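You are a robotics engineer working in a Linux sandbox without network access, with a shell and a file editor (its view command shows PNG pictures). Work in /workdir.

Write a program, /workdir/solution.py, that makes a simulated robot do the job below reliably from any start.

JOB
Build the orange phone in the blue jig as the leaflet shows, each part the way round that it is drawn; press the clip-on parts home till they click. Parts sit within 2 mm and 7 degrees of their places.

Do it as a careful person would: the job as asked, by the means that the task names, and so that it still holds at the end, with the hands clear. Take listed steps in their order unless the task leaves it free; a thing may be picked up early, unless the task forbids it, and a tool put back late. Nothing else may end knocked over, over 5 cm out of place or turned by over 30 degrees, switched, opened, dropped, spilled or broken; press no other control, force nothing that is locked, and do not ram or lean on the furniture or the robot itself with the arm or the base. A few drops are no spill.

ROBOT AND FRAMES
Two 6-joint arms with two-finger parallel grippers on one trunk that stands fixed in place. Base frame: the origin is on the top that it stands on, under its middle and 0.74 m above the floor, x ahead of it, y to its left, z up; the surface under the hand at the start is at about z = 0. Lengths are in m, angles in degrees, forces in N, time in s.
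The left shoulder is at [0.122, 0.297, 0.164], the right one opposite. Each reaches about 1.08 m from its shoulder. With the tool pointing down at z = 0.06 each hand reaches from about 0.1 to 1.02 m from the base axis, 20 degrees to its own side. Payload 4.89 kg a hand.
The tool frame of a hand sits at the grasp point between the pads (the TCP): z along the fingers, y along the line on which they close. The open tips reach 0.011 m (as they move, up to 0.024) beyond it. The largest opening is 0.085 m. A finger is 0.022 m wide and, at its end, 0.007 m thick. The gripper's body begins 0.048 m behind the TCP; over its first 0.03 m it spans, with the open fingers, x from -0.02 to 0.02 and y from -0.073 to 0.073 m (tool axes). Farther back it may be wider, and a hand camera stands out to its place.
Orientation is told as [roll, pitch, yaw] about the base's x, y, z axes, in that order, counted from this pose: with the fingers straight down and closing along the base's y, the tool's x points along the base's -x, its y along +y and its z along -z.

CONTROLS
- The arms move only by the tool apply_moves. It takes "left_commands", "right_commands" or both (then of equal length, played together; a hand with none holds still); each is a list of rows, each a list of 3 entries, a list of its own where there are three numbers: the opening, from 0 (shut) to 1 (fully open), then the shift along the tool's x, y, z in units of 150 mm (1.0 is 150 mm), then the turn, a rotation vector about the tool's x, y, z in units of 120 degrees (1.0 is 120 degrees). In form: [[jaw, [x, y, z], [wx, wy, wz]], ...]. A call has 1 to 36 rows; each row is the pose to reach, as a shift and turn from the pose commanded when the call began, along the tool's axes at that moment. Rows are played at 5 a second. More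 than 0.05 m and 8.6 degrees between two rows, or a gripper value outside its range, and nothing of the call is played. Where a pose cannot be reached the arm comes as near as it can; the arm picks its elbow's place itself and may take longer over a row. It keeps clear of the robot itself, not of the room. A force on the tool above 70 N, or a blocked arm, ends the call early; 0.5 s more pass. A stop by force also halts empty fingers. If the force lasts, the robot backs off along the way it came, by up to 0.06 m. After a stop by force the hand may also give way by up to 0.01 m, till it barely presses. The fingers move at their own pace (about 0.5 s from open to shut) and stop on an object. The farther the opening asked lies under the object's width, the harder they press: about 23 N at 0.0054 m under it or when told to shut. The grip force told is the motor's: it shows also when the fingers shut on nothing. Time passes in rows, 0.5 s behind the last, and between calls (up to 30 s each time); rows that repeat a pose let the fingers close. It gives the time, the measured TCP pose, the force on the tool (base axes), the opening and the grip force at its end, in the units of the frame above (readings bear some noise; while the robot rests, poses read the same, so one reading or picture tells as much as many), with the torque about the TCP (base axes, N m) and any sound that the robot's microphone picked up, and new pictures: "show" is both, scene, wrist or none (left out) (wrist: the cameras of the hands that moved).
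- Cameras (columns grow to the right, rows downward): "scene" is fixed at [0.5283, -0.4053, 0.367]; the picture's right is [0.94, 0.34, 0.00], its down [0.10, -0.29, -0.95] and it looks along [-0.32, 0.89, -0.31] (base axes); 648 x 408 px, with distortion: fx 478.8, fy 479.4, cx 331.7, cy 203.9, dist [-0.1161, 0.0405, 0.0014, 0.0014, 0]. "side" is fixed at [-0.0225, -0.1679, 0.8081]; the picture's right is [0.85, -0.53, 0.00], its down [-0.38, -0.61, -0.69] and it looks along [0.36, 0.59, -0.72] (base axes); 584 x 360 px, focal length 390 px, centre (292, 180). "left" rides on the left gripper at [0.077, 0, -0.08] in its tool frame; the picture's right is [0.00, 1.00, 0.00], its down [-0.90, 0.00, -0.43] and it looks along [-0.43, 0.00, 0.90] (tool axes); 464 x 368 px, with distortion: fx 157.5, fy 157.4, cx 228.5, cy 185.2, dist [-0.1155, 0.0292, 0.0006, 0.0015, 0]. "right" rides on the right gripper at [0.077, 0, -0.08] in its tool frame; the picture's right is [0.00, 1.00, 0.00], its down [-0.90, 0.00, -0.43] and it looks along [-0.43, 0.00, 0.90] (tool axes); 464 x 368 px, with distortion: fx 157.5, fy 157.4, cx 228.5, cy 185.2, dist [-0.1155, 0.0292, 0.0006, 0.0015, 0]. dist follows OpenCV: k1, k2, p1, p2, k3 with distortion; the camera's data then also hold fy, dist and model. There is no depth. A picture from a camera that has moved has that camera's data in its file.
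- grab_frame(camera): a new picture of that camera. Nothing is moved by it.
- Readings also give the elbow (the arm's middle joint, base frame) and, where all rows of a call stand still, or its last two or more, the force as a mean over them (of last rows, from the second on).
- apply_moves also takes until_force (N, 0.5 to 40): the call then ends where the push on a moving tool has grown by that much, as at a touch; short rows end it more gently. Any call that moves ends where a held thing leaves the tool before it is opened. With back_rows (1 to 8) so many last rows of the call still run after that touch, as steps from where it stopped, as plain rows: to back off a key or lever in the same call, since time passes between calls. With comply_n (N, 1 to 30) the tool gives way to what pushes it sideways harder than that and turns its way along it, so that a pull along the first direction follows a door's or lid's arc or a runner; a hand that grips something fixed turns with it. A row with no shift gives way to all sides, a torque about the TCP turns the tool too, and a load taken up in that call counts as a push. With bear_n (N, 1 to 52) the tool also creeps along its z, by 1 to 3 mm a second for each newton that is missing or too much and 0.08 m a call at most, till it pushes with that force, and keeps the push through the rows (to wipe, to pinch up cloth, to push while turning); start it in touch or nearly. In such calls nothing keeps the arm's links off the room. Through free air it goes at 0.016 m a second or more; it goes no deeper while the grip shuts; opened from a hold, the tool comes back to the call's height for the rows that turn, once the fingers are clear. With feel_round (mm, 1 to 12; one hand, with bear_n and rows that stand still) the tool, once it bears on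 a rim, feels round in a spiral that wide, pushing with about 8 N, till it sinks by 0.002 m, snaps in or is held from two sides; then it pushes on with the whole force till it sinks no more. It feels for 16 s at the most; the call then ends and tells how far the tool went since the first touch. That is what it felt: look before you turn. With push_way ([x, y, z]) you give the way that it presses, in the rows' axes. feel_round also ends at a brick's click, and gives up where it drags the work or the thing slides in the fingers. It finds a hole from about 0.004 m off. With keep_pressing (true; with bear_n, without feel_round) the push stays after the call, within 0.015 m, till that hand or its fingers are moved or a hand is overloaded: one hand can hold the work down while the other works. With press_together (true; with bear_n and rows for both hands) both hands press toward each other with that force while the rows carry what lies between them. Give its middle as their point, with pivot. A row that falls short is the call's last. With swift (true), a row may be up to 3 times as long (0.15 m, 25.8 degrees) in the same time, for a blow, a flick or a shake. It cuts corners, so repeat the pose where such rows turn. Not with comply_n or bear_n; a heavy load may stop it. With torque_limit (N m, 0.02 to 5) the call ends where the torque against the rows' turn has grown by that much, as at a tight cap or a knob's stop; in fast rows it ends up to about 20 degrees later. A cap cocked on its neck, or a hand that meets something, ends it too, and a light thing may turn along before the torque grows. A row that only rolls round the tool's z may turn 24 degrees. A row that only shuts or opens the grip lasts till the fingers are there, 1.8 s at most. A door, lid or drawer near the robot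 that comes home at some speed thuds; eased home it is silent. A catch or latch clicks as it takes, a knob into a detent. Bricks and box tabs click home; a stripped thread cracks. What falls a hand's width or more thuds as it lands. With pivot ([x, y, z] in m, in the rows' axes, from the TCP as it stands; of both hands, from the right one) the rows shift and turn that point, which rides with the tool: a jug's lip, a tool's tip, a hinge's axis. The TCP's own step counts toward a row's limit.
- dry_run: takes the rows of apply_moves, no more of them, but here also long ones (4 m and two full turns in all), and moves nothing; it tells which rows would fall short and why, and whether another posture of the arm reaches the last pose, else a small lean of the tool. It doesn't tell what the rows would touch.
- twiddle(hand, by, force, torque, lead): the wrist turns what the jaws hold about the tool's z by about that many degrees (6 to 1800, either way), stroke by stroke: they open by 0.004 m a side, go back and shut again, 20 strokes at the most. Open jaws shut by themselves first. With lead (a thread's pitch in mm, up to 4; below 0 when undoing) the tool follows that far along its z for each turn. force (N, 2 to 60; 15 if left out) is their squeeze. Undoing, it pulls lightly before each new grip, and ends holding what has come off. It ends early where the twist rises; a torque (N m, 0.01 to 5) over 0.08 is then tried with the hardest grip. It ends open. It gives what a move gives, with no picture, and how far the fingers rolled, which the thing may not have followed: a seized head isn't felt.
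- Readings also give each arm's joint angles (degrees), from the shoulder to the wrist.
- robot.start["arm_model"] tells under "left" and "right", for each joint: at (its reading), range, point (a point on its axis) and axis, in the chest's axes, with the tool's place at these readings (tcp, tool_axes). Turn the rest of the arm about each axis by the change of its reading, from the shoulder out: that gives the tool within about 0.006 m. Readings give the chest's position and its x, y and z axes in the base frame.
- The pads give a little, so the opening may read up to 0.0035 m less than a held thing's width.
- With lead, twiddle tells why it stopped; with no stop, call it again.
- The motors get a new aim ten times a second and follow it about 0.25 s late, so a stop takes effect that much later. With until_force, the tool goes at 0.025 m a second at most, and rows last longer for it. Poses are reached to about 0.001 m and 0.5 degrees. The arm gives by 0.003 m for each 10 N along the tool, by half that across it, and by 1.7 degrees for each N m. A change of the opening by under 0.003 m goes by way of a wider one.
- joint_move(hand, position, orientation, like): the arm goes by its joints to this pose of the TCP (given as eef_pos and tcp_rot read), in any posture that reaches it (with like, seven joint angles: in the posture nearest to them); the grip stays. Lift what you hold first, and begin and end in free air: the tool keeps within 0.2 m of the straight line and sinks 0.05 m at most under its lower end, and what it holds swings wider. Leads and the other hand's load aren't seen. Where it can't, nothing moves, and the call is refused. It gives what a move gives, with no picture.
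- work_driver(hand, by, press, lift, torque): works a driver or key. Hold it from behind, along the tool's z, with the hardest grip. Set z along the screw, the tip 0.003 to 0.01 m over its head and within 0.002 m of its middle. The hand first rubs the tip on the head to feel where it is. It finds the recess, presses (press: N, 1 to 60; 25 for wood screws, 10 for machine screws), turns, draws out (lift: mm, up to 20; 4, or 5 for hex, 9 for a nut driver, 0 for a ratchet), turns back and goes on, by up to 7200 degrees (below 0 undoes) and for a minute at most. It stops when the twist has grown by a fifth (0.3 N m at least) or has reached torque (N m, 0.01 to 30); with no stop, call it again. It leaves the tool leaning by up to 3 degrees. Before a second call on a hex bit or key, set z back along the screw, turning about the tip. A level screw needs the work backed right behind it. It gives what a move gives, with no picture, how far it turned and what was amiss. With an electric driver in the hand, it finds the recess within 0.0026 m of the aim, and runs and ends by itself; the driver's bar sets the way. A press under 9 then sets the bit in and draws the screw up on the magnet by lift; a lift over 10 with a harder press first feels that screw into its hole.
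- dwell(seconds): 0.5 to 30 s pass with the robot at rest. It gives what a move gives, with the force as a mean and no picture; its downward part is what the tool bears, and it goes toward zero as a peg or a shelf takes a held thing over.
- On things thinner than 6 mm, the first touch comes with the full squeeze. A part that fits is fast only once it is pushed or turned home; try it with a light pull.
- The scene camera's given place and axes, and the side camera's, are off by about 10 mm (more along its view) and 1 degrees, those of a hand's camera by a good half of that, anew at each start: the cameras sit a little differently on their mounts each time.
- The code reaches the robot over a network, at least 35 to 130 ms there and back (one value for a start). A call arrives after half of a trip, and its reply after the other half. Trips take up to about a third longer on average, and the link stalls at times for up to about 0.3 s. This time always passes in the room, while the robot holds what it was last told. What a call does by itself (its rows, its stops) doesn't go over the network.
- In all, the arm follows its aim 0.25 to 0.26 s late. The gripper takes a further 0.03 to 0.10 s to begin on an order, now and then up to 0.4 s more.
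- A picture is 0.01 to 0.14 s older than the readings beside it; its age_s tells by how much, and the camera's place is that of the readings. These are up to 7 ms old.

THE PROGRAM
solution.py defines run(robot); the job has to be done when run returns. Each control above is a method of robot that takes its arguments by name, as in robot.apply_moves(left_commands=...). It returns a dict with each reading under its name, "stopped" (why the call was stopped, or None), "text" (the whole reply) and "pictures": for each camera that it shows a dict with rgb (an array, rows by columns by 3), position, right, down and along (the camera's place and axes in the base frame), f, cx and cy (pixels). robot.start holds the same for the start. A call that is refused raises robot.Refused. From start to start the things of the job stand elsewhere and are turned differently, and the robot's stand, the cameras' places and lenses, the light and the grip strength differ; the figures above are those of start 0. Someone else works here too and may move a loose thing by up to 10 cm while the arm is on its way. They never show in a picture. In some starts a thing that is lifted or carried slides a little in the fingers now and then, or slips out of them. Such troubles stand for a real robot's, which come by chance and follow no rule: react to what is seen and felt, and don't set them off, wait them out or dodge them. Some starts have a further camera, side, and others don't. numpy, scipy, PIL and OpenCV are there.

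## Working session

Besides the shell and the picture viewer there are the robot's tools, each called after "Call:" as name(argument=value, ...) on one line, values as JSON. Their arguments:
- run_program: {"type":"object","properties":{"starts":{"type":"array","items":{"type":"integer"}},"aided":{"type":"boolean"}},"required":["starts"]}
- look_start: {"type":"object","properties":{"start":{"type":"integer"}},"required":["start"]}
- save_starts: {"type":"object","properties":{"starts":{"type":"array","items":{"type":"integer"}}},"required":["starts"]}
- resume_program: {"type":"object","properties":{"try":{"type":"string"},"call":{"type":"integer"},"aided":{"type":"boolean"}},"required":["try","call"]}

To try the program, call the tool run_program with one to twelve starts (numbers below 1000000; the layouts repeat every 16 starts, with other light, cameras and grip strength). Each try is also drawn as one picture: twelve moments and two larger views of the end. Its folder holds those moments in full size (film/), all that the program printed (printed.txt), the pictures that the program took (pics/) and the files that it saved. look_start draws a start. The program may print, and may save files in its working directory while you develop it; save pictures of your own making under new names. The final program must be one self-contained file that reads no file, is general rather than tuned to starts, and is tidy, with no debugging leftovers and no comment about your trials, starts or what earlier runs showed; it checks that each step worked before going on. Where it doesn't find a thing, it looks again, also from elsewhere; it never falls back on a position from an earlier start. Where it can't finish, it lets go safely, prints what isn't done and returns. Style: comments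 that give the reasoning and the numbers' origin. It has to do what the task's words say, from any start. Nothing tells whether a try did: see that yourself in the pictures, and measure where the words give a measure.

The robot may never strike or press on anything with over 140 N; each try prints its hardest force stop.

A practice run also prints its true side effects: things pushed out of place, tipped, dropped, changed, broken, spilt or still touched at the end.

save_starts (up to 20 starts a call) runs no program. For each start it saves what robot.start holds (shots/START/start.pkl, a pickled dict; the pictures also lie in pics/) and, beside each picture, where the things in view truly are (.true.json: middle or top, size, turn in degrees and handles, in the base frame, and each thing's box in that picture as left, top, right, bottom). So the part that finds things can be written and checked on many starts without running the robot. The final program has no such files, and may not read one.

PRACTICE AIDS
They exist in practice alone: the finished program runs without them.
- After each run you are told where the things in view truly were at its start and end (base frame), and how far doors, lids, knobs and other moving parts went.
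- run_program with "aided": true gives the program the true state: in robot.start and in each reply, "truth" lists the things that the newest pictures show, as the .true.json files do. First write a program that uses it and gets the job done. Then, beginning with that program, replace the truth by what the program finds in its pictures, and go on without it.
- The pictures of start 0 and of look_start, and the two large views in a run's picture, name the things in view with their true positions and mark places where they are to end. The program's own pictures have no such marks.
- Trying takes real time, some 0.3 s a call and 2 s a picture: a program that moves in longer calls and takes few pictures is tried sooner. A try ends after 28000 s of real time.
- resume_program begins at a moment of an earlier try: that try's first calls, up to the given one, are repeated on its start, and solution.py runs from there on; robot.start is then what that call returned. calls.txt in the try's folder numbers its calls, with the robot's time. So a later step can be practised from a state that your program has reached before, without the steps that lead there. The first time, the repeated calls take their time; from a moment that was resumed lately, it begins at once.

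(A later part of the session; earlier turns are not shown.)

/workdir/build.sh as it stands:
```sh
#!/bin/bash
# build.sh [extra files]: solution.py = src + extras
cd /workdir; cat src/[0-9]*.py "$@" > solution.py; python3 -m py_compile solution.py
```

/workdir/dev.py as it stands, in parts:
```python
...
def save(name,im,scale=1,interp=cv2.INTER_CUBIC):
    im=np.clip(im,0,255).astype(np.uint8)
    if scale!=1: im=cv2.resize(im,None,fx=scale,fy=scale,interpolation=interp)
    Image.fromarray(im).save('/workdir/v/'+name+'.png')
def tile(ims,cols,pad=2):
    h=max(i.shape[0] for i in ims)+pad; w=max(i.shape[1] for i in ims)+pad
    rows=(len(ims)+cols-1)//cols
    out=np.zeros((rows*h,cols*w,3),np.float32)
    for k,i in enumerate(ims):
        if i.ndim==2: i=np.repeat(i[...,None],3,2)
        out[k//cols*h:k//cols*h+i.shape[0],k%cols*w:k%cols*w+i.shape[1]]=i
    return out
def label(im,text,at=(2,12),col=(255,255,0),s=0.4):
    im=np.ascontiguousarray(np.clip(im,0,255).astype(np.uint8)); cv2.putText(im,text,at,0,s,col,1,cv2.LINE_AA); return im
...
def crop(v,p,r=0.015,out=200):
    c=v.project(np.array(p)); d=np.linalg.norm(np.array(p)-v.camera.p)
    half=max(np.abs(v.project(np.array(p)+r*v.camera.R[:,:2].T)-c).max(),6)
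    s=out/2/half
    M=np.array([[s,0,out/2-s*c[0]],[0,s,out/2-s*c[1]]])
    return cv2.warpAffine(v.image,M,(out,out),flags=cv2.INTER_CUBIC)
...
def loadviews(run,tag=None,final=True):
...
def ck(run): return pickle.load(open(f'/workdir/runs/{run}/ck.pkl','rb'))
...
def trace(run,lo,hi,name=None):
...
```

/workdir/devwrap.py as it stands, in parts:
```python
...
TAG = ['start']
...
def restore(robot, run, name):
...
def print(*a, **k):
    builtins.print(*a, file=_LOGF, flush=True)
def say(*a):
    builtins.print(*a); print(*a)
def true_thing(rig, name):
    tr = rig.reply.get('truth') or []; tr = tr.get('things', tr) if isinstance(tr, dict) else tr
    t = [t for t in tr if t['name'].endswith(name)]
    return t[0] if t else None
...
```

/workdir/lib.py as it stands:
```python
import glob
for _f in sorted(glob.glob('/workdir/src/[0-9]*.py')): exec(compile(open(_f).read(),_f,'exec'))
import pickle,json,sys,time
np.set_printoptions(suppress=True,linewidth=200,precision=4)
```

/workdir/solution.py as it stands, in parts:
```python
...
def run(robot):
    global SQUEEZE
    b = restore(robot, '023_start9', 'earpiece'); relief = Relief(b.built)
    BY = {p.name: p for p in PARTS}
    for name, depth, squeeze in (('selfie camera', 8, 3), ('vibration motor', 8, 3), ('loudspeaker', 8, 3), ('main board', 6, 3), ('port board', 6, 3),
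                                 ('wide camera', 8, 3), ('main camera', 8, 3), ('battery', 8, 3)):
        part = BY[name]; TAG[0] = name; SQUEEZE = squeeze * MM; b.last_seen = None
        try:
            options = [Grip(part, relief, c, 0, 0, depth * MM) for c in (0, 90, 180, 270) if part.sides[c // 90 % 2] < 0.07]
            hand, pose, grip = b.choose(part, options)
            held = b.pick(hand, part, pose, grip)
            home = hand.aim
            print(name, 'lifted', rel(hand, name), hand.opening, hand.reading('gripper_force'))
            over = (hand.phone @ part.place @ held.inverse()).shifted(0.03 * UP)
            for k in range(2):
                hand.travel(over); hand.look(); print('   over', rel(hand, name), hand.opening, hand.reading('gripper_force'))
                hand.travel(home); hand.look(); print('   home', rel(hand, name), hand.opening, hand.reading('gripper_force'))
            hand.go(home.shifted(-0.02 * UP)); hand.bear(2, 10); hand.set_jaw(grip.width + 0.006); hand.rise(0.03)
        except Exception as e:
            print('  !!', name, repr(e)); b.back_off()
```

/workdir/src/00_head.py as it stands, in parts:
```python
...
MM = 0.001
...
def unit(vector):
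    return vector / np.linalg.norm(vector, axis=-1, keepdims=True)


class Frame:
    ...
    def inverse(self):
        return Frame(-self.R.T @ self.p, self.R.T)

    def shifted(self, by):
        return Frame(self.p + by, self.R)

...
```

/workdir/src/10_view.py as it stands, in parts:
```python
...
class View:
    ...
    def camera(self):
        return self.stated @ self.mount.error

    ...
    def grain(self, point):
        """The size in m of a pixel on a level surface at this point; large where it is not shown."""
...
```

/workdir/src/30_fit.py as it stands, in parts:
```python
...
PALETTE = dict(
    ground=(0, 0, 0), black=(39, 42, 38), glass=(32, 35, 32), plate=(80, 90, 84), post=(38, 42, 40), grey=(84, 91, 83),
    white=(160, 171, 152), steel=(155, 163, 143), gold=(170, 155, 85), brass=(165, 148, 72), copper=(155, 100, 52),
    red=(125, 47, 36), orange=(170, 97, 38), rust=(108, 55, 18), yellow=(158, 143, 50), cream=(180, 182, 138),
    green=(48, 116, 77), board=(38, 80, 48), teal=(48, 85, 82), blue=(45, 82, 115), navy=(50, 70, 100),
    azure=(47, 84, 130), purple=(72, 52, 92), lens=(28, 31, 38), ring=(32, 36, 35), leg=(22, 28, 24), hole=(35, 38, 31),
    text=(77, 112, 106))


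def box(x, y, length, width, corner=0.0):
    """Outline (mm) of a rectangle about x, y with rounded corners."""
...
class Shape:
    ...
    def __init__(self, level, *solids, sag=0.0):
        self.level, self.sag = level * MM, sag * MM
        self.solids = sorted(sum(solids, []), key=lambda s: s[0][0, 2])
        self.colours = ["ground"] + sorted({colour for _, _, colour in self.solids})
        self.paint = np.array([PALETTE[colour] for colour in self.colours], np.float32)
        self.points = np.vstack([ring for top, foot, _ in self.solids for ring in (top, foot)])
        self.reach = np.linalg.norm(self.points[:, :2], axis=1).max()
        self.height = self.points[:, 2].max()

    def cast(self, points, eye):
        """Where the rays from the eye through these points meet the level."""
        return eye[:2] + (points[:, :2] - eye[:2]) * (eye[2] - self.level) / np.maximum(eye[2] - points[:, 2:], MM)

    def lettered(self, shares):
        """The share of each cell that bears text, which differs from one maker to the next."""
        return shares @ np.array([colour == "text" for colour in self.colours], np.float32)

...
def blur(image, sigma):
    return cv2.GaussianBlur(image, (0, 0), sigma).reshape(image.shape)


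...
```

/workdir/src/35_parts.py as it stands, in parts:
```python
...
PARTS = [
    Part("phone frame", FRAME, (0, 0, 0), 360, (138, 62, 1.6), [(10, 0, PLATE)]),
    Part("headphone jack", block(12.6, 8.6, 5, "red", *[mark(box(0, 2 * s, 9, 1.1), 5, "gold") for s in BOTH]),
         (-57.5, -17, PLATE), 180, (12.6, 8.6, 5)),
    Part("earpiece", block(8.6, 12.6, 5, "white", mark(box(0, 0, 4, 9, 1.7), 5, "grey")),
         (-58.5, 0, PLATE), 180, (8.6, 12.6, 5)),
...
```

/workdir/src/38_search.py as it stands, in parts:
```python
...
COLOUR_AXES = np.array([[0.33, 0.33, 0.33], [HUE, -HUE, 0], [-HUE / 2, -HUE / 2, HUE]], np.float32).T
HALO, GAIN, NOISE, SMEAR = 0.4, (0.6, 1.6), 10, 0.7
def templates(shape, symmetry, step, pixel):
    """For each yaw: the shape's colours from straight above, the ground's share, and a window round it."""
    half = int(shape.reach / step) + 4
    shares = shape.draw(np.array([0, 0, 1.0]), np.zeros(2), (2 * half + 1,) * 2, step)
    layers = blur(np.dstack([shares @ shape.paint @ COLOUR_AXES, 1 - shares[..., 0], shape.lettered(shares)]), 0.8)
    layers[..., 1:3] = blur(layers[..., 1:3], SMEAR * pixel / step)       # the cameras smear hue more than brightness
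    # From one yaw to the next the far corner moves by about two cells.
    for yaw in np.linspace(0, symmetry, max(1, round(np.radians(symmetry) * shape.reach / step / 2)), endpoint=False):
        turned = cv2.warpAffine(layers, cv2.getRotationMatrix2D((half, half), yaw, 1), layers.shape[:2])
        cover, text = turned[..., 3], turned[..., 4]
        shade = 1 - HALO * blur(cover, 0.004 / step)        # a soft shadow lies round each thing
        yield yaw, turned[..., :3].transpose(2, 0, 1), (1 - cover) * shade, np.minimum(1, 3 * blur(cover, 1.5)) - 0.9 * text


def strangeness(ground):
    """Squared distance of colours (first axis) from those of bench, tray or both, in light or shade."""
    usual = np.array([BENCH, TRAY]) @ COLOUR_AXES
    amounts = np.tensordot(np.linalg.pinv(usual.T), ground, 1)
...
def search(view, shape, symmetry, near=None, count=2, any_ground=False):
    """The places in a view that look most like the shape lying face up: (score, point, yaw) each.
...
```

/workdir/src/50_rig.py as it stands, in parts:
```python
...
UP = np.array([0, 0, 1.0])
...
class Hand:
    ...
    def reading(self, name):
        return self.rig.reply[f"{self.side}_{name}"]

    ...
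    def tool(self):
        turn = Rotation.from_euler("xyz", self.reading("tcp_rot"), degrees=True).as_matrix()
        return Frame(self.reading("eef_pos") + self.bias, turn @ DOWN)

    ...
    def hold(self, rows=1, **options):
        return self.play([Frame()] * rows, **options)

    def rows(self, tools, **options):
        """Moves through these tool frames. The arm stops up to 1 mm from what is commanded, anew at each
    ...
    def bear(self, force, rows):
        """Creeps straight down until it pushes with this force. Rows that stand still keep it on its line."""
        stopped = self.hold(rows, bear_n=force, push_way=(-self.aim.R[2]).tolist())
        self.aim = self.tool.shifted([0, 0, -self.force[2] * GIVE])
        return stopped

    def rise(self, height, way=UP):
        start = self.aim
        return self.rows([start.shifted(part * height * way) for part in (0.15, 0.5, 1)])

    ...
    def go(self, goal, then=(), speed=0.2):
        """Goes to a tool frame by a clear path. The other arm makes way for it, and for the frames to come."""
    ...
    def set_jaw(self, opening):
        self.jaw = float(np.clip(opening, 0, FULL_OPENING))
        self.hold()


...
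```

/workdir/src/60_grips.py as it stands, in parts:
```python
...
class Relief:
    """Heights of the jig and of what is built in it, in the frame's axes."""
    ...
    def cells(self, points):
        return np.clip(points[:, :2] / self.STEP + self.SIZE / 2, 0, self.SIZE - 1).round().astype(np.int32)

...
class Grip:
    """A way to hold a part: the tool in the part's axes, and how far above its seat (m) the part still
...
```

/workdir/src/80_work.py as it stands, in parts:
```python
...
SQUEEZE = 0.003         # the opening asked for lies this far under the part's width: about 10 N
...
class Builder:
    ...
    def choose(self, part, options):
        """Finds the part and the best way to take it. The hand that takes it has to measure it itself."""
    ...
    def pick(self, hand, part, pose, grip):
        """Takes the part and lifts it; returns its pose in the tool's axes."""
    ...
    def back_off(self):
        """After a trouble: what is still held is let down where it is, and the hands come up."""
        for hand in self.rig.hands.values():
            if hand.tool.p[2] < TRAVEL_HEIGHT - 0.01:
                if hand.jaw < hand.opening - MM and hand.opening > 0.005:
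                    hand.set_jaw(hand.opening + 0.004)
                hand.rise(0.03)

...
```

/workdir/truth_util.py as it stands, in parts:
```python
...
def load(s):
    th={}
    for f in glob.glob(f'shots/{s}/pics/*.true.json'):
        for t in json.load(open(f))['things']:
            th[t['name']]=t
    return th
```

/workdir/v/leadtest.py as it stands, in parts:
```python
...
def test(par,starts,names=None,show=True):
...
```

```bash
cd /workdir; cut -c1-200 runs/024_start9/log.txt | grep -v "hit \|hover\|floor\|seen"
```

```text
  grip c0 l0 short 5.3 left: w 0.1 f 8.4 [ 0.08 -0.6   0.08]
selfie camera lifted rel [-1.2  0.9 17.2] yaw -89 tilt 1 0.0097 7.8
   over rel [-0.8  0.3 17.7] yaw -90 tilt 1 0.0097 8.0
   home rel [-1.3  0.5 18.3] yaw -90 tilt 1 0.0097 7.8
   over rel [-0.7  0.9 18. ] yaw -90 tilt 1 0.0097 8.1
   home rel [-1.3  0.7 18.1] yaw -90 tilt 1 0.0097 8.0
  grip c0 l0 short 7.7 left: w 0.3 f 7.6 [ 0.08 -0.15  0.01]
vibration motor lifted rel [-0.7  0.5 16. ] yaw -88 tilt 3 0.0109 6.9
   over rel [-0.1  0.9 16. ] yaw -89 tilt 2 0.0109 7.6
   home rel [-0.3  0.4 16.4] yaw -88 tilt 3 0.0109 7.3
   over rel [-0.2  0.6 16.5] yaw -88 tilt 2 0.0109 7.6
   home rel [-0.1  0.3 15.7] yaw -88 tilt 2 0.0109 7.9
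  grip c0 l0 short 5.0 left: w 0.3 f 9.1 [-0.13 -0.04 -0.04]
loudspeaker lifted rel [-1.6  1.1 18.2] yaw -90 tilt 0 0.0169 8.9
   over rel [-1.1  0.9 17.6] yaw -90 tilt 0 0.0169 9.1
   home rel [-1.8  0.8 17.7] yaw -90 tilt 1 0.0169 9.1
   over rel [-1.6  1.3 17.6] yaw -90 tilt 1 0.0169 9.1
   home rel [-1.   1.  17.7] yaw -90 tilt 1 0.0169 8.8
  grip c270 l0 short 3.2 right: w -0.1 f 6.1 [0.18 0.25 0.1 ]
main board lifted rel [-0.3 -0.7 12.8] yaw 0 tilt 0 0.0527 6.8
   >> 370 stopped in row 9 (right hand): the held thing left the tool; the commanded pose is now the measured one
  !! main board Trouble('the right arm was stopped on its way: stopped in row 9 (right hand): the held thing left the tool; the commanded pose is now the measured one')
  grip c0 l0 short 5.1 right: w 0.0 f 7.0 [ 0.33  0.07 -0.18]
port board lifted rel [ 1.1 -0.5 15.2] yaw -89 tilt 1 0.0198 6.7
   over rel [ 1.2 -0.1 15.2] yaw -90 tilt 1 0.0198 6.8
   home rel [ 1.4 -0.2 17. ] yaw -90 tilt 1 0.0198 6.6
   over rel [ 0.9  0.2 17. ] yaw -90 tilt 1 0.0198 7.2
   home rel [ 0.5  0.  17.5] yaw -89 tilt 1 0.0198 7.0
  grip c180 l0 short 2.9 right: w 0.7 f 8.1 [-0.16 -0.06 -0.13]
wide camera lifted rel [-0.7  0.2 16.3] yaw 91 tilt 2 0.0113 8.0
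   over rel [-0.2  0.  17.1] yaw 91 tilt 1 0.0113 8.3
   home rel [-0.4  0.5 16.9] yaw 91 tilt 1 0.0113 8.2
   over rel [-0.6  0.4 17.5] yaw 90 tilt 1 0.0113 7.5
   home rel [-0.1  0.7 17.3] yaw 90 tilt 1 0.011 7.8
   >> 450 left hand out of reach, approached as far as the arm can: row 4 (row 4: the arm would meet the robot's body; short by 0.012 m and 5.0 degrees)
  looking from elsewhere: the left arm fell short of [0.218 0.304 0.121]
  grip c270 l0 short 2.6 right: w 0.2 f 6.6 [ 0.3  -0.06 -0.07]
main camera lifted rel [ 0.6  0.2 16.7] yaw 0 tilt 4 0.0138 8.4
   over rel [ 0.1 -0.2 15.9] yaw 0 tilt 4 0.0138 8.9
   home rel [ 0.6 -0.2 16.7] yaw 0 tilt 4 0.0138 8.5
   over rel [ 0.6 -0.2 16. ] yaw 0 tilt 4 0.0138 9.5
   home rel [ 0.3  0.1 16. ] yaw 0 tilt 4 0.0138 9.5
  grip c270 l0 short 2.7 right: w 0.4 f 8.9 [-0.07 -0.2   0.09]
battery lifted rel [ 0.1 -0.6 15.2] yaw 0 tilt 0 0.052 8.7
   over rel [ 0.6 -0.5 14.8] yaw 0 tilt 0 0.052 9.0
   home rel [ 0.6 -0.5 15.2] yaw -0 tilt 0 0.052 8.7
   over rel [-0.2 -0.1 14.6] yaw -0 tilt 0 0.052 9.2
   home rel [ 0.3 -0.4 15.2] yaw 0 tilt 0 0.052 8.7
```

```bash
cd /workdir; python3 -c "
from dev import *
trace('024_start9',364,372,'main board'); print()
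trace('024_start9',385,412,'port board')
" | cut -c1-200
```

```text
364 r 1 {'show': 'wrist'} t575.5 [185.8 184.6  46.2] w59.1 f0.2 [ 0.7 -0.6 -0.1] rel [ 0.3  0.8 31.2] yaw 0 tilt 0 
365 r 4 {'until_force': 8} t577.5 [185.5 186.1  25. ] w59.1 f0.1 [0.3 0.1 1.2] rel [ 2.1  0.7 10. ] yaw 0 tilt 0 stopped in row 4
366 r 1 {} t578.3 [185.  184.   28.5] w59.1 f0.0 [-0.1 -0.2  0.2] rel [ 0.   0.  13.5] yaw 0 tilt 0 
367 r 1 {} t579.3 [185.1 184.1  28.5] w52.7 f6.1 [ 0.  -0.3 -0.2] rel [-0.9  0.1 13.5] yaw 0 tilt 0 
368 r 3 {} t580.5 [184.8 184.8  52.6] w52.7 f6.8 [-0.2 -0.3 -0.2] rel [-0.2 -0.2 13.6] yaw 0 tilt 0 
369 r 2 {} t581.5 [183.2 184.1  78.8] w52.7 f6.3 [0.2 0.3 0.4] rel [-0.9  0.2 13.8] yaw 0 tilt 0 
370 r 9 {} t583.9 [314.8 -12.   84.6] w49.7 f0.0 [0.5 0.  0.1] rel [-29.8  13.6  66.7] yaw 0 tilt 24 stopped in row 9
371 r 8 {} t586.1 [284.9 226.6  81.2] w49.7 f0.0 [-0.7  0.1 -0.7] rel [208.4 -13.8  64.3] yaw 0 tilt 24 
372 r 1 {'show': 'wrist'} t586.9 [284.8 226.5  81.1] w49.7 f0.1 [-0.2 -0.1  0.2] rel [208.5 -13.9  63.5] yaw 0 tilt 24 

385 r 3 {} t603.5 [281.3 144.7  56.9] w19.8 f6.7 [-0.4 -0.5 -0.8] rel [ 0.6 -0.3 15.9] yaw -89 tilt 1 
386 r 2 {} t604.5 [282.  144.1  80.7] w19.8 f6.9 [-0.2 -0.5 -0.2] rel [ 0.9  0.  16.7] yaw -89 tilt 1 
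387 r 9 {} t607.0 [ 328.1 -118.    81. ] w19.8 f7.0 [ 0.  -0.4 -0.7] rel [ 0.9  0.  16. ] yaw -90 tilt 1 
388 r 1 {} t607.8 [ 326.1 -119.    70.6] w19.8 f6.9 [ 0.7  0.4 -0.2] rel [ 0.9 -0.1 16.6] yaw -90 tilt 1 
389 r 1 {'show': 'wrist'} t608.6 [ 326.2 -118.9   70.9] w19.8 f6.8 [-0.3  0.9 -0.4] rel [ 0.8  0.1 15.9] yaw -90 tilt 1 
390 r 1 {} t609.4 [ 327.2 -118.9   81.4] w19.8 f6.8 [ 1.5 -0.4  0. ] rel [ 0.8  0.1 16.4] yaw -90 tilt 1 
391 r 9 {} t611.8 [279.9 144.9  81.4] w19.8 f7.3 [-0.2  0.2  0. ] rel [ 1.  -0.2 17.4] yaw -90 tilt 1 
392 r 2 {} t612.8 [284.  143.   58.5] w19.8 f6.6 [0.1 0.1 1.3] rel [ 0.9  0.1 17.5] yaw -90 tilt 1 
393 r 1 {'show': 'wrist'} t613.6 [283.8 142.9  58.6] w19.8 f6.6 [ 0.5 -0.5 -0.9] rel [ 1.1 -0.  17.6] yaw -90 tilt 1 
394 r 2 {} t614.7 [282.2 141.2  80.6] w19.8 f7.2 [ 0.   0.  -0.3] rel [ 0.7  0.3 17.6] yaw -90 tilt 1 
395 r 9 {} t617.1 [ 325.9 -116.8   80. ] w19.8 f6.8 [-0.4 -0.4 -0.4] rel [ 1.1  0.2 18. ] yaw -90 tilt 1 
396 r 1 {} t617.9 [ 327.1 -118.6   68.7] w19.8 f7.1 [ 0.7  0.3 -0.2] rel [ 0.9  0.3 17.7] yaw -90 tilt 2 
397 r 1 {'show': 'wrist'} t618.7 [ 327.4 -118.6   68.6] w19.8 f7.2 [ 0.4 -0.7 -0.3] rel [ 0.6  0.4 17.6] yaw -90 tilt 1 
398 r 1 {} t619.5 [ 328.1 -118.7   79.5] w19.8 f6.5 [ 0.2 -0.5  1.1] rel [ 0.9  0.3 17.5] yaw -90 tilt 1 
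399 r 9 {} t621.9 [282.4 144.8  78.1] w19.8 f6.8 [0.4 0.4 0.3] rel [ 0.7  0.7 18.1] yaw -89 tilt 2 
400 r 2 {} t622.9 [281.7 144.2  56.9] w19.8 f6.5 [-1.  -0.4 -0.3] rel [ 0.2  0.2 17.9] yaw -89 tilt 1 
401 r 1 {'show': 'wrist'} t623.7 [281.8 144.2  57.1] w19.8 f7.0 [-0.4  0.8 -0.7] rel [ 0.1  0.3 18.1] yaw -89 tilt 1 
402 r 2 {} t624.8 [283.  142.7  38.3] w19.8 f7.1 [-0.4  0.6 -0.2] rel [ 0.9 -0.3 18.3] yaw -89 tilt 1 
403 r 10 {'bear_n': 2} t627.4 [282.8 142.8  33.4] w19.8 f6.5 [-0.4 -0.5  3.4] rel [ 1.1 -0.2 18.4] yaw -89 tilt 1 
404 r 1 {} t628.4 [282.8 142.6  32.2] w25.6 f0.0 [ 0.8  0.3 -0.6] rel [ 1.1 -0.4 17.2] yaw -89 tilt 0 
405 r 3 {} t629.6 [282.9 143.5  62.3] w25.6 f0.0 [0.3 0.  0.3] rel [ 0.9  0.7 47.3] yaw -89 tilt 0 
406 r 2 {} t630.6 [282.  143.3  79.7] w25.6 f0.0 [0.  0.1 0.3] rel [ 1.7  0.5 64.7] yaw -89 tilt 0 
407 r 12 {} t633.6 [ 378.  -215.8   80.5] w25.6 f0.0 [-0.2  0.7  0. ] rel [-103.6 -356.1   65.8] yaw -89 tilt 0 
408 r 1 {'show': 'wrist'} t634.5 [ 378.3 -215.8   80.2] w25.6 f0.1 [ 0.7  0.  -0.2] rel [-103.9 -356.2   64.8] yaw -89 tilt 0 
409 r 4 {} t636.1 [ 380.8 -142.7   64.8] w25.6 f0.0 [ 0.1 -0.6  0.2] rel [-104.5 -283.2   48.4] yaw -89 tilt 0 
410 r 1 {'show': 'wrist'} t636.9 [ 380.7 -142.9   64.8] w25.6 f0.1 [ 0.3  0.1 -0.3] rel [-103.9 -283.5   48.9] yaw -89 tilt 0 
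411 r 2 {} t638.0 [ 379.3 -144.7   80.3] w16.5 f0.1 [-0.4  0.4  0.4] rel [-102.5 -285.3   64.8] yaw -89 tilt 0 
412 r 22 {} t643.1 [ 439.3 -201.8   78.9] w16.5 f0.1 [ 0.8 -0.1 -0.3] rel [-150.3  346.9   64.4] yaw 41 tilt 0 
```

```bash
cd /workdir; cat > e_grip.py <<'E'

def depth_now(hand, name):
    """mean rel z over a few heights, against the truth's 1 mm steps"""
    zs = []
    for k in range(4):
        hand.rows([hand.aim.shifted((0.0003 if k < 2 else -0.0003) * UP)], **({'show': 'wrist'} if k == 0 else {}))
        t = true_thing(hand.rig, name)
        zs.append(hand.tool.inverse()(t['centre']) * 1e3)
    return f"{np.mean(zs, 0).round(1)} tilt {t['tilt']} w {hand.opening * 1e3:.1f} f {hand.reading('gripper_force')}"
def run(robot):
    global SQUEEZE
    b = restore(robot, '023_start9', 'loudspeaker'); relief = Relief(b.built)
    BY = {p.name: p for p in PARTS}
    for name, depth, squeeze, speed in (('main board', 7, 6, 0.2), ('port board', 7, 6, 0.2), ('main board', 7, 4.2, 0.2), ('port board', 7, 3, 0.08), ('main board', 7, 3, 0.08)):
        part = BY[name]; TAG[0] = name; SQUEEZE = squeeze * MM; b.last_seen = None
        try:
            options = [Grip(part, relief, c, 0, 0, depth * MM) for c in (0, 90, 180, 270) if part.sides[c // 90 % 2] < 0.07]
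            hand, pose, grip = b.choose(part, options)
            b.confirm = lambda *a: None
            held = b.pick(hand, part, pose, grip)
            home = hand.aim
            print(name, depth, squeeze, speed, 'lifted', depth_now(hand, name))
            hand.hold(36); hand.hold(36); print('   rested', depth_now(hand, name))
            over = (hand.phone @ part.place @ held.inverse()).shifted(0.045 * UP)
            for k in range(3):
                hand.go(over, speed=speed); print('   over', depth_now(hand, name))
                hand.go(home, speed=speed); print('   home', depth_now(hand, name))
            hand.go(home.shifted(-0.017 * UP)); hand.bear(2, 15); hand.set_jaw(grip.width + 0.006); hand.rise(0.03)
        except Exception as e:
            print('  !!', name, repr(e)); b.back_off()
E
./build.sh devwrap.py e_grip.py
```

```text
(no output)
```

Call:
resume_program(try="023_start9", call=400, aided=true)

```text
start 9: the program ran to its end; ended at 1085 s after 312 calls; force stops 0; side effects: none; picture: runs/025_start9/film.png
truly, at the start (base frame, m): phone frame middle [0.18, 0.311, 0.017], turned -87.0 degrees; earpiece middle [0.335, -0.345, 0.016], turned -91.0 degrees; selfie camera middle [0.459, -0.344, 0.016], turned -91.0 degrees; headphone jack middle [0.273, -0.345, 0.016], turned -90.0 degrees; loudspeaker middle [0.273, -0.283, 0.016], turned -86.0 degrees; vibration motor middle [0.397, -0.282, 0.015], turned -88.0 degrees; green main board middle [0.185, 0.184, 0.015], turned -86.0 degrees; blue port board middle [0.282, 0.143, 0.015], turned -92.0 degrees; teal battery middle [0.273, 0.353, 0.016], turned -84.0 degrees; fingerprint reader middle [0.397, -0.344, 0.015], turned -92.0 degrees; main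 camera middle [0.272, -0.221, 0.016], turned -91.0 degrees; wide camera middle [0.458, -0.22, 0.016], turned -88.0 degrees; square shield middle [0.334, -0.221, 0.015], turned -92.0 degrees; copper shield middle [0.459, -0.282, 0.015], turned -93.0 degrees; card reader middle [0.147, -0.117, 0.002], turned 81.0 degrees; orange link strip middle [0.376, 0.172, 0.013], turned -85.0 degrees
truly, at the end (base frame, m): phone frame middle [0.33, -0.065, 0.02], turned -90.0 degrees; selfie camera middle [0.259, 0.086, 0.003], turned -117.0 degrees; loudspeaker middle [0.345, -0.119, 0.023], turned -91.0 degrees; vibration motor middle [0.311, -0.12, 0.022], turned -88.0 degrees; green main board middle [0.184, 0.185, 0.015], turned -86.0 degrees; blue port board middle [0.282, 0.143, 0.015], turned -92.0 degrees; teal battery middle [0.273, 0.353, 0.016], turned -84.0 degrees; fingerprint reader middle [0.398, -0.344, 0.015], turned -92.0 degrees; main camera middle [0.272, -0.221, 0.016], turned -91.0 degrees; wide camera middle [0.458, -0.22, 0.016], turned -88.0 degrees; square shield middle [0.334, -0.221, 0.015], turned -92.0 degrees; copper shield middle [0.459, -0.282, 0.015], turned -93.0 degrees; card reader middle [0.147, -0.117, 0.002], turned 81.0 degrees; orange link strip middle [0.376, 0.172, 0.013], turned -85.0 degrees; large bracket middle [0.216, -0.109, 0.005], turned 96.0 degrees; small bracket middle [0.116, -0.069, 0.005], turned 90.0 degrees
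```

```bash
cd /workdir; cut -c1-200 runs/025_start9/log.txt | grep -v "hit \|hover\|floor\|seen"
```

```text
  grip c270 l0 short 4.2 right: w 0.0 f 14.0 [-0.1  -0.12  0.04]
main board 7 6 0.2 lifted [-0.  -0.2 11.8] tilt 1 w 52.8 f 14.4
   rested [ 0.2 -0.4 12.4] tilt 1 w 52.8 f 14.4
   over [-0.2 -0.4 11.9] tilt 0 w 52.8 f 13.9
   home [-0.1 -0.2 12.2] tilt 1 w 52.8 f 14.0
   over [-0.6 -0.6 11.5] tilt 0 w 52.8 f 13.8
   home [ 0.2 -0.3 11.8] tilt 1 w 52.8 f 14.1
   over [-0.4 -0.5 12.3] tilt 0 w 52.8 f 14.3
   home [-0.3 -0.3 11.7] tilt 1 w 52.8 f 14.0
  grip c0 l0 short 6.1 right: w -0.1 f 14.4 [ 0.24 -0.21  0.59]
port board 7 6 0.2 lifted [ 0.   0.3 14.7] tilt 0 w 19.7 f 14.4
   rested [ 0.2 -0.5 14.9] tilt 0 w 19.7 f 13.7
   over [ 0.5 -0.  14.4] tilt 0 w 19.7 f 13.9
   home [ 0.4 -0.3 14.6] tilt 0 w 19.7 f 14.1
   over [ 0.5  0.1 14.9] tilt 0 w 19.7 f 14.0
   home [ 0.1  0.  14.8] tilt 0 w 19.7 f 13.3
   over [-0.1 -0.6 15. ] tilt 0 w 19.7 f 13.6
   home [-0.  -0.4 15. ] tilt 0 w 19.7 f 14.4
  grip c270 l0 short 4.2 right: w 0.0 f 11.0 [-0.04  0.14  0.09]
main board 7 4.2 0.2 lifted [-0.4 -0.6 11.9] tilt 1 w 52.8 f 11.1
   rested [-0.6 -0.5 12.3] tilt 1 w 52.8 f 11.3
   over [-0.3 -0.  11.8] tilt 2 w 52.8 f 11.3
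   home [-0.5 -0.3 12.1] tilt 1 w 52.8 f 11.5
   over [-0.3 -0.5 11.9] tilt 1 w 52.8 f 11.1
   home [-0.7 -0.5 11.9] tilt 1 w 52.8 f 11.2
   over [-0.1 -0.3 11.7] tilt 1 w 52.8 f 11.6
   home [-0.6 -0.2 11.8] tilt 1 w 52.8 f 11.5
  grip c0 l0 short 6.1 right: w 0.3 f 7.0 [ 0.14  0.02 -0.06]
port board 7 3 0.08 lifted [ 0.8 -0.2 14.7] tilt 0 w 20.1 f 7.4
   rested [ 0.7 -0.4 14.6] tilt 0 w 20.1 f 6.8
   over [ 1.  -0.6 14.8] tilt 0 w 20.1 f 6.4
   home [ 0.3 -0.2 14.4] tilt 0 w 20.1 f 6.2
   over [ 0.9  0.1 15.2] tilt 0 w 20.1 f 6.6
   home [ 1.2 -0.5 14.9] tilt 0 w 20.1 f 7.0
   over [ 0.4 -0.  14.9] tilt 0 w 20.1 f 6.8
   home [ 0.5 -0.5 15.1] tilt 0 w 20.1 f 7.3
  grip c270 l0 short 4.2 right: w -0.1 f 6.9 [ 0.04 -0.05  0.13]
main board 7 3 0.08 lifted [-0.6  0.2 11.9] tilt 1 w 52.7 f 6.7
   rested [-0.6 -0.  11.6] tilt 1 w 52.7 f 6.7
   over [-0.6 -0.2 12.6] tilt 1 w 52.7 f 6.7
   home [-0.4 -0.1 12. ] tilt 1 w 52.7 f 6.7
   over [-0.7 -0.5 12.3] tilt 1 w 52.7 f 6.7
   home [-0.4 -0.5 11.9] tilt 1 w 52.7 f 6.8
   over [-0.2  0.1 11.8] tilt 1 w 52.7 f 6.6
   home [ 0.  -0.4 12.4] tilt 1 w 52.7 f 6.3
```

```bash
cd /workdir; sed -n 49,66p runs/023_start9/printed.txt | cut -c1-200; python3 -c "
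from dev import *
trace('023_start9',274,300,'selfie camera'); print()
" | cut -c1-170
```

```text
  hit 0.70 at [0.357 0.065] near False rivals [('main camera', 0.45)]
  hit 0.76 at [0.357 0.069] near True rivals [('main camera', 0.39)]
  seen [357.3  69.5  -0.8] -0.4 tilt 0.0 agreed 0.59
  hover [-0.209 -0.023  0.   ] expl 0.71
  floor -0.02 reached -2.2 [-2.2  0.4  4.2]
  grip c0 l0 short 0.0 left: w 0.1 f 8.6 [ 0.07 -0.18  0.41]
  in hand [ 0.    -0.009  0.   ] [-0. -0. -0.] expl 0.72 w 0.1 f 8.8
  in hand [-0.     1.065  0.   ] [ 0. -0. -0.] expl 0.18 w 0.1 f 8.8
  down [0.227 0.726 1.817] [ 0.18 -0.26  1.2 ] []
  placed [-0.16  -0.111] 0.5 expl 0.20; phone [ 0.643 -0.157] -0.10 expl 0.68 []
  press 1N:-0.19 5N:-0.39 11N:-0.59 19N:-0.69 29N:-0.89
== selfie camera: call 300 t 494 cpu 45
  hit 0.91 at [ 0.398 -0.282] near True rivals []
  seen [ 397.7 -281.7   11.3] 0.0 tilt 0.0 agreed 0.66
  hover [-0.361 -0.52   0.   ] expl 0.42
  floor 0.87 reached -7.6 [ 0.5 -0.9  0.8]
  grip c0 l0 short 0.2 left: w 0.1 f 12.1 [ 0.03 -0.02  0.17]
  in hand [-0.    -0.819  0.   ] [-0.  0. -0.] expl 0.68 w 0.1 f 12.3
274 l 5 {} t460.7 [355.9  68.8  81. ] w15.9 f0.0 [0.8 0.6 0.1] rel [ 0.2  0.1 78. ] yaw 179 tilt 0 
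275 l 3 {} t461.9 [355.   68.8  44.7] w15.9 f0.0 [0.8 0.3 0.2] rel [ 0.8 -0.1 41.7] yaw 179 tilt 0 
276 l 1 {'show': 'wrist'} t462.7 [355.   68.7  44.9] w15.9 f0.3 [ 0.3 -1.   0.1] rel [ 0.8 -0.2 41.9] yaw 179 tilt 0 
277 l 4 {'until_force': 8} t464.4 [357.3  68.4  24.3] w15.8 f0.1 [-2.2  0.4  4.2] rel [-1.4 -0.6 21.3] yaw 179 tilt 0 
278 l 1 {} t465.2 [356.2  68.6  25.1] w15.9 f0.0 [-0.1  0.6  0.3] rel [-0.2 -0.4 22.1] yaw 179 tilt 0 
279 l 1 {} t466.0 [356.3  68.6  25.1] w15.9 f0.1 [-0.4 -1.  -0.8] rel [-0.3 -0.4 22.1] yaw 179 tilt 0 
280 l 1 {} t466.8 [356.2  68.7  26.2] w15.9 f0.1 [0.4 0.2 1. ] rel [-0.3 -0.3 23.2] yaw 179 tilt 0 
281 l 1 {} t467.8 [356.2  68.6  26.3] w9.7 f8.6 [-0.2 -0.2  1. ] rel [ 0.7 -0.4 23.3] yaw -180 tilt 1 
282 l 3 {} t469.1 [357.   68.4  50.3] w9.7 f8.7 [-0.5  0.6  0.5] rel [ 0.1 -0.6 23.3] yaw -180 tilt 1 
283 l 1 {'show': 'wrist'} t469.9 [357.1  68.4  50.2] w9.7 f8.8 [-0.4 -0.3  0.2] rel [-0.  -0.6 23.2] yaw -180 tilt 1 
284 l 4 {} t471.3 [345.7  -4.1  61.3] w9.7 f8.8 [ 0.2 -0.4  0.5] rel [ 0.4 -0.1 23.3] yaw -180 tilt 1 
285 l 1 {'show': 'wrist'} t472.1 [345.9  -3.8  61.7] w9.7 f8.8 [0.8 0.1 0.3] rel [ 0.2  0.1 23.7] yaw -180 tilt 1 
286 l 1 {} t472.9 [347.5  -5.4  52.9] w9.7 f8.3 [ 0.2 -0.4 -0.3] rel [ 0.4 -0.5 23.9] yaw 180 tilt 1 
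287 l 1 {} t473.7 [347.3  -5.3  51.9] w9.7 f8.8 [0.2 0.1 0.2] rel [ 0.6 -0.4 22.9] yaw 180 tilt 1 
288 l 13 {'bear_n': 2} t476.9 [347.8  -5.7  47.3] w9.7 f9.0 [-0.8 -0.2  3.2] rel [ 0.1  0.2 23.3] yaw 180 tilt 1 
289 l 1 {} t478.2 [347.6  -6.   46.7] w12.6 f0.2 [-0.2 -1.2  0.2] rel [-0.7  0.9 23.7] yaw -179 tilt 10 
290 l 3 {} t479.4 [347.5  -4.9  63.6] w12.4 f0.1 [ 0.  -0.6  0.2] rel [-0.7  2.  41.6] yaw 180 tilt 0 
291 l 4 {} t480.9 [270.5 -10.8  74.3] w12.4 f0.1 [-0.7 -0.6  0.7] rel [76.5 -3.7 52.3] yaw 180 tilt 0 
292 l 1 {'show': 'wrist'} t481.6 [270.8 -10.8  74.2] w12.4 f0.1 [-0.1 -1.  -0.1] rel [76.4 -3.7 51.9] yaw 180 tilt 0 
293 l 4 {} t483.2 [351.3  -7.3  67.5] w0.0 f19.3 [ 0.   0.4 -0.4] rel [-4.1 -0.1 45.5] yaw 180 tilt 0 
294 l 1 {} t484.0 [351.5  -6.3  53.4] w0.0 f19.7 [-0.2  0.4  0. ] rel [-4.4  0.9 31.4] yaw -180 tilt 0 
295 l 13 {'bear_n': 2} t487.2 [351.2  -6.3  48.2] w0.0 f14.0 [-0.1 -0.1  2.1] rel [-4.1  0.9 26.2] yaw -180 tilt 0 
296 l 4 {'bear_n': 6} t488.6 [351.3  -6.4  48. ] w0.0 f14.1 [-1.   1.1  4.9] rel [-4.2  0.8 26. ] yaw -180 tilt 0 
297 l 4 {'bear_n': 12} t490.0 [351.3  -6.4  47.8] w0.0 f13.9 [-2.4  1.6 11.3] rel [-4.2  0.8 25.8] yaw -180 tilt 0 
298 l 4 {'bear_n': 20} t491.4 [351.8  -6.7  47.7] w0.0 f14.2 [-3.6  3.5 18.5] rel [-4.7  0.5 25.7] yaw -180 tilt 0 
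299 l 4 {'bear_n': 30} t492.8 [351.8  -6.7  47.5] w0.0 f13.9 [-5.7  6.5 30.9] rel [-4.6  0.5 25.5] yaw -180 tilt 0 
300 l 3 {} t494.0 [352.4  -5.8  54.6] w0.0 f19.5 [-0.1 -0.1 -0.4] rel [-5.3  1.4 32.6] yaw -180 tilt 0 
```

```bash
cd /workdir
sed -n '/== port board/,/== wide camera/p' runs/023_start1/printed.txt | cut -c1-200; python3 -c "
from dev import *
V=loadviews('023_start1','wide camera')
print(len(V), [(v.side, v.by[1:4]) for v in V[:5]])
L=ck('023_start1')['port board']['leads']['wide camera']; print(L)
p=L[0][0]
for v in V[:4]:
    print(v.camera.p, v.grain(p), search(v,BY['wide camera'].shape,90,p), search(v,BY['wide camera'].shape,90))
save('a',tile([v.image for v in V[:2]],2),1.5)
"
```

```text
== port board: call 403 t 642 cpu 55
  the wide camera is not to be found
== wide camera: call 492 t 813 cpu 91
42 [('left', ['look_at', 'inspect', 'choose']), ('left', ['look_at', 'whereabouts', 'choose']), ('left', ['look_at', 'whereabouts', 'choose']), ('left', ['look_at', 'survey', 'whereabouts']), ('left', ['look_at', 'survey', 'whereabouts'])]
[(array([ 0.3952, -0.0816,  0.012 ]), np.float64(18.0))]
[ 0.3954 -0.0826  0.149 ] 0.000805745171255125 [] [(np.float32(0.07469761), array([ 0.4478, -0.01  ,  0.012 ]), np.float64(15.0)), (np.float32(0.057209134), array([0.4489, 0.0239, 0.012 ]), np.float64(15.0))]
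[ 0.3962 -0.082   0.2217] 0.0012349660090449999 [] [(np.float32(0.02583599), array([ 0.4477, -0.0089,  0.012 ]), np.float64(72.0)), (np.float32(0.024300992), array([0.4501, 0.0342, 0.012 ]), np.float64(72.0))]
[ 0.3955 -0.0823  0.2221] 0.0012340811295563064 [] []
[0.1953 0.4682 0.237 ] 1.0 [] []
```

View /workdir/v/a.png

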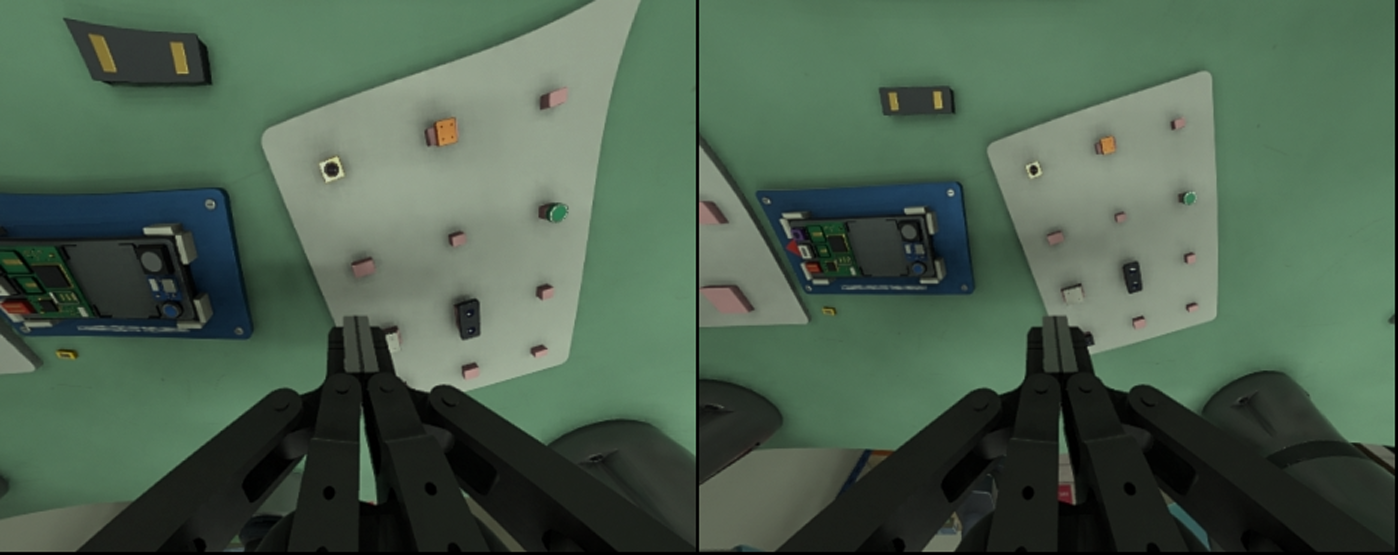

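```bash
cd /workdir; cat v/leadtest.py; python3 - <<'E'
from dev import *
T=pickle.load(open('v/truth.pkl','rb'))
print(type(T), list(T)[:3], list(T[0].items())[:2])
E
```

```text
import sys; sys.path.insert(0,'/workdir')
import lib
from dev import *
TR=pickle.load(open('/workdir/v/truth.pkl','rb'))
def one(arg):
    s,par,names=arg
    cv2.setNumThreads(1)
    for k,v in par.items(): setattr(lib,k,v)
    H=lib.HUE; lib.COLOUR_AXES=np.array([[0.33, 0.33, 0.33], [H, -H, 0], [-H / 2, -H / 2, H]], np.float32).T
    V=loadviews(f'022_start{s}',['start','survey']); out={}; room=Room(); wall=survey_room(room,V,0.0)[0]
    for part in PARTS:
        if names and part.name not in names: continue
        out[part.name]=sorted(((float(h[0]),h[1],h[2],i) for i,v in enumerate(V[2:],2) for h in search(v,part.shape,part.symmetry,count=4) if wall-h[1][1]<1.15 and not room.hides(v.camera.p,h[1])),key=lambda h:-h[0])
    return s,out
def test(par,starts,names=None,show=True):
    from multiprocessing import Pool
    R=dict(Pool(2).map(one,[(s,par,names) for s in starts])); m=[]; ranks=[]
    pickle.dump(R,open('/workdir/v/leads2.pkl','wb'))
    for n in R[starts[0]]:
        line=f'{n[:14]:14s}'
        for s in R:
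            c=TR[s][n]; hits=R[s][n]
            g=max([h[0] for h in hits if np.linalg.norm(h[1][:2]-c[:2])<0.02],default=0); b=max([h[0] for h in hits if np.linalg.norm(h[1][:2]-c[:2])>=0.02],default=0)
            line+=f' |{"!" if b>g else " "}{g:.2f} {b:.2f}'; m.append(g-b)
        if show: print(line)
    m=np.array(m); print(par,'wrong',(m<0).sum(),'of',len(m),'margin',np.percentile(m,[5,25,50]).round(2),flush=True)
if __name__=='__main__':
    test(dict(HUE=1.0),[0,1,3,6])
    test(dict(HUE=2.0),[0,1,3,6],show=False)
    test(dict(HUE=0.6),[0,1,3,6],show=False)
    test(dict(HUE=1.0,HALO=0.2),[0,1,3,6],show=False)
<class 'dict'> [0, 1, 2] [('phone frame', array([0.223, 0.846, 0.017])), ('headphone jack', array([0.108, 0.175, 0.016]))]
```

```bash
cd /workdir; python3 - <<'E'
from dev import *
TR=pickle.load(open('v/truth.pkl','rb'))
ims=[]
for name in ['wide camera','copper shield','square shield','vibration motor','card reader','main camera','loudspeaker','fingerprint reader']:
    row=[]
    for s in range(8):
        V=loadviews(f'022_start{s}')
        if s==1: V+=loadviews('023_start1',['wide camera','copper shield'])[:1]
        c=np.array(TR[s][name])
        V=[v for v in V if v.grain(c)<0.002]
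        V.sort(key=lambda v:-unit(v.camera.p-c)[2])
        for v in V[:2]:
            a=np.degrees(np.arccos(unit(v.camera.p-c)[2]))
            row.append(label(crop(v,c,0.016,84),f'{a:.0f}',s=0.35))
        row+=[np.zeros((84,84,3))]*(2-len(V[:2]))
    ims+=row
save('a',tile(ims,16))
E
```

```text
(no output)
```

View /workdir/v/a.png

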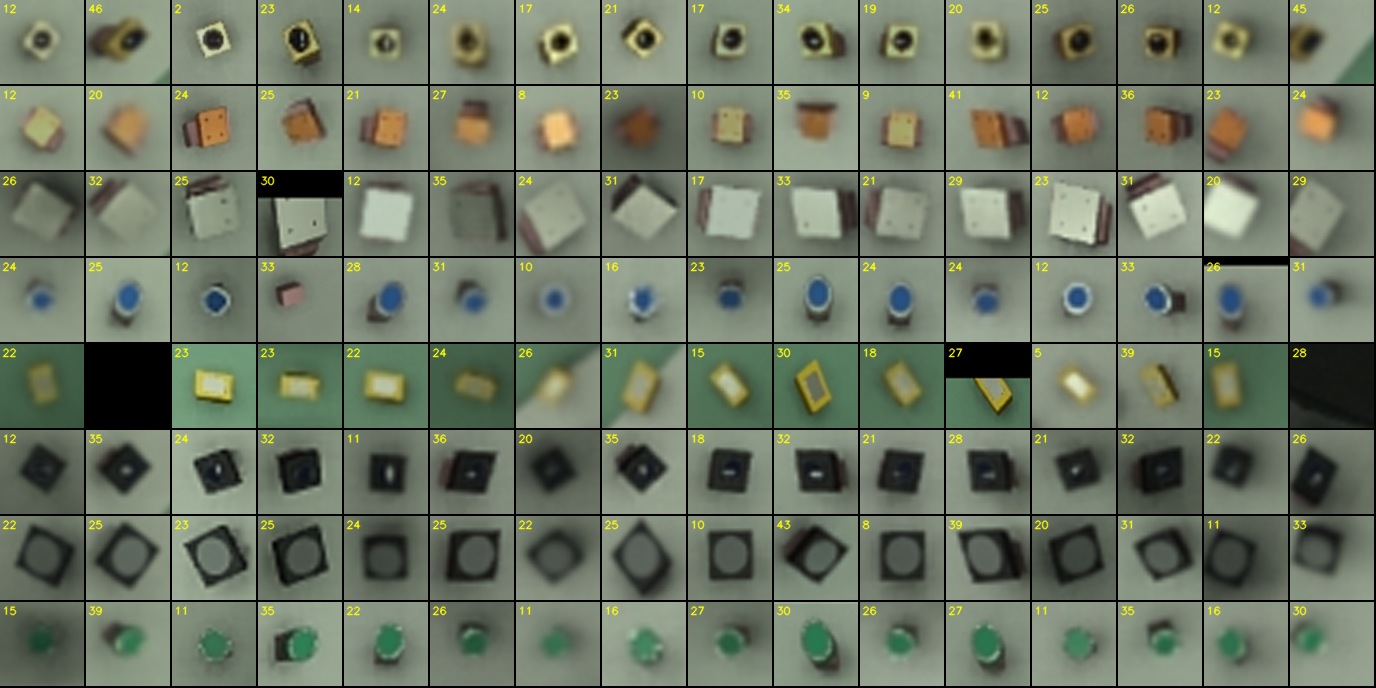

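```bash
cd /workdir; python3 - <<'E'
import re
def sub(path, a, b, n=1):
    s=open(path).read(); assert s.count(a)>=1, (path,a); open(path,'w').write(s.replace(a,b) if n==0 else s.replace(a,b,n))
sub('src/30_fit.py','''    text=(77, 112, 106))
''','''    text=(77, 112, 106))
METALS = ("steel", "brass", "copper", "gold")
GLARE = (200, 213, 190)     # seen from straight above, metal shines twice as bright, up to this white
''')
sub('src/30_fit.py','''        self.paint = np.array([PALETTE[colour] for colour in self.colours], np.float32)
        self.points''','''        self.points''')
sub('src/30_fit.py','''        self.height = self.points[:, 2].max()
''','''        self.height = self.points[:, 2].max()
        paint = np.array([PALETTE[colour] for colour in self.colours], np.float32)
        metal = np.isin(self.colours, METALS)[:, None]
        self.paints = [paint]
        if metal.any() and self.reach < 0.013:      # on the larger things metal is a small share
            self.paints.append(np.where(metal, np.minimum(2 * paint, GLARE), paint).astype(np.float32))
''')
sub('src/38_search.py','''    layers = blur(np.dstack([shares @ shape.paint @ COLOUR_AXES, 1 - shares[..., 0], shape.lettered(shares)]), 0.8)
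    layers[..., 1:3] = blur(layers[..., 1:3], SMEAR * pixel / step)       # the cameras smear hue more than brightness
    # From one yaw to the next the far corner moves by about two cells.
    for yaw in np.linspace(0, symmetry, max(1, round(np.radians(symmetry) * shape.reach / step / 2)), endpoint=False):
        turned = cv2.warpAffine(layers, cv2.getRotationMatrix2D((half, half), yaw, 1), layers.shape[:2])
        cover, text = turned[..., 3], turned[..., 4]
        shade = 1 - HALO * blur(cover, 0.004 / step)        # a soft shadow lies round each thing
        yield yaw, turned[..., :3].transpose(2, 0, 1), (1 - cover) * shade, np.minimum(1, 3 * blur(cover, 1.5)) - 0.9 * text
''','''    # From one yaw to the next the far corner moves by about two cells.
    yaws = np.linspace(0, symmetry, max(1, round(np.radians(symmetry) * shape.reach / step / 2)), endpoint=False)
    for paint in shape.paints:
        layers = blur(np.dstack([shares @ paint @ COLOUR_AXES, 1 - shares[..., 0], shape.lettered(shares)]), 0.8)
        layers[..., 1:3] = blur(layers[..., 1:3], SMEAR * pixel / step)       # the cameras smear hue more than brightness
        for yaw in yaws:
            turned = cv2.warpAffine(layers, cv2.getRotationMatrix2D((half, half), yaw, 1), layers.shape[:2])
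            cover, text = turned[..., 3], turned[..., 4]
            shade = 1 - HALO * blur(cover, 0.004 / step)        # a soft shadow lies round each thing
            yield yaw, turned[..., :3].transpose(2, 0, 1), (1 - cover) * shade, np.minimum(1, 3 * blur(cover, 1.5)) - 0.9 * text
''')
E
python3 - <<'E'
import sys; sys.path.insert(0,'/workdir/v'); sys.path.insert(0,'/workdir')
from leadtest import *
test({},list(range(8)),names=['wide camera','copper shield','square shield','card reader','vibration motor','earpiece','fingerprint reader'])
for name in ('wide camera','copper shield'):
    V=loadviews('023_start1',name); p=ck('023_start1')['port board']['leads'][name][0][0]
    for v in V[:3]: print(name,[(round(float(h[0]),2),h[1][:2].round(3)) for h in search(v,BY[name].shape,BY[name].symmetry,p,1)])
E
```

```text
earpiece       |!0.57 0.68 | 0.73 0.50 | 0.67 0.33 | 0.79 0.44 | 0.66 0.48 | 0.61 0.51 | 0.62 0.48 | 0.74 0.47
vibration moto | 0.92 0.28 | 0.94 0.22 | 0.89 0.22 | 0.86 0.26 | 0.89 0.25 | 0.89 0.28 | 0.91 0.25 | 0.89 0.30
wide camera    | 0.63 0.51 | 0.63 0.54 |!0.53 0.63 | 0.68 0.63 | 0.70 0.43 | 0.64 0.59 |!0.51 0.58 | 0.52 0.48
square shield  |!0.33 0.40 |!0.36 0.51 | 0.82 0.41 | 0.67 0.46 | 0.76 0.35 | 0.74 0.36 | 0.63 0.45 | 0.88 0.47
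card reader    | 0.72 0.61 | 0.80 0.48 | 0.84 0.55 | 0.76 0.48 | 0.88 0.36 | 0.89 0.47 | 0.82 0.51 | 0.91 0.48
copper shield  |!0.69 0.85 |!0.77 0.80 | 0.86 0.83 | 0.80 0.79 | 0.76 0.70 |!0.72 0.77 | 0.85 0.84 | 0.85 0.81
fingerprint re | 0.84 0.23 | 0.88 0.22 | 0.80 0.20 | 0.85 0.23 | 0.75 0.14 | 0.78 0.17 | 0.87 0.25 | 0.86 0.13
{} wrong 8 of 56 margin [-0.1   0.05  0.29]
wide camera [(0.71, array([ 0.395, -0.079]))]
wide camera [(0.66, array([ 0.396, -0.079]))]
wide camera [(0.74, array([ 0.395, -0.079]))]
copper shield []
copper shield []
copper shield [(0.24, array([ 0.415, -0.137]))]
```

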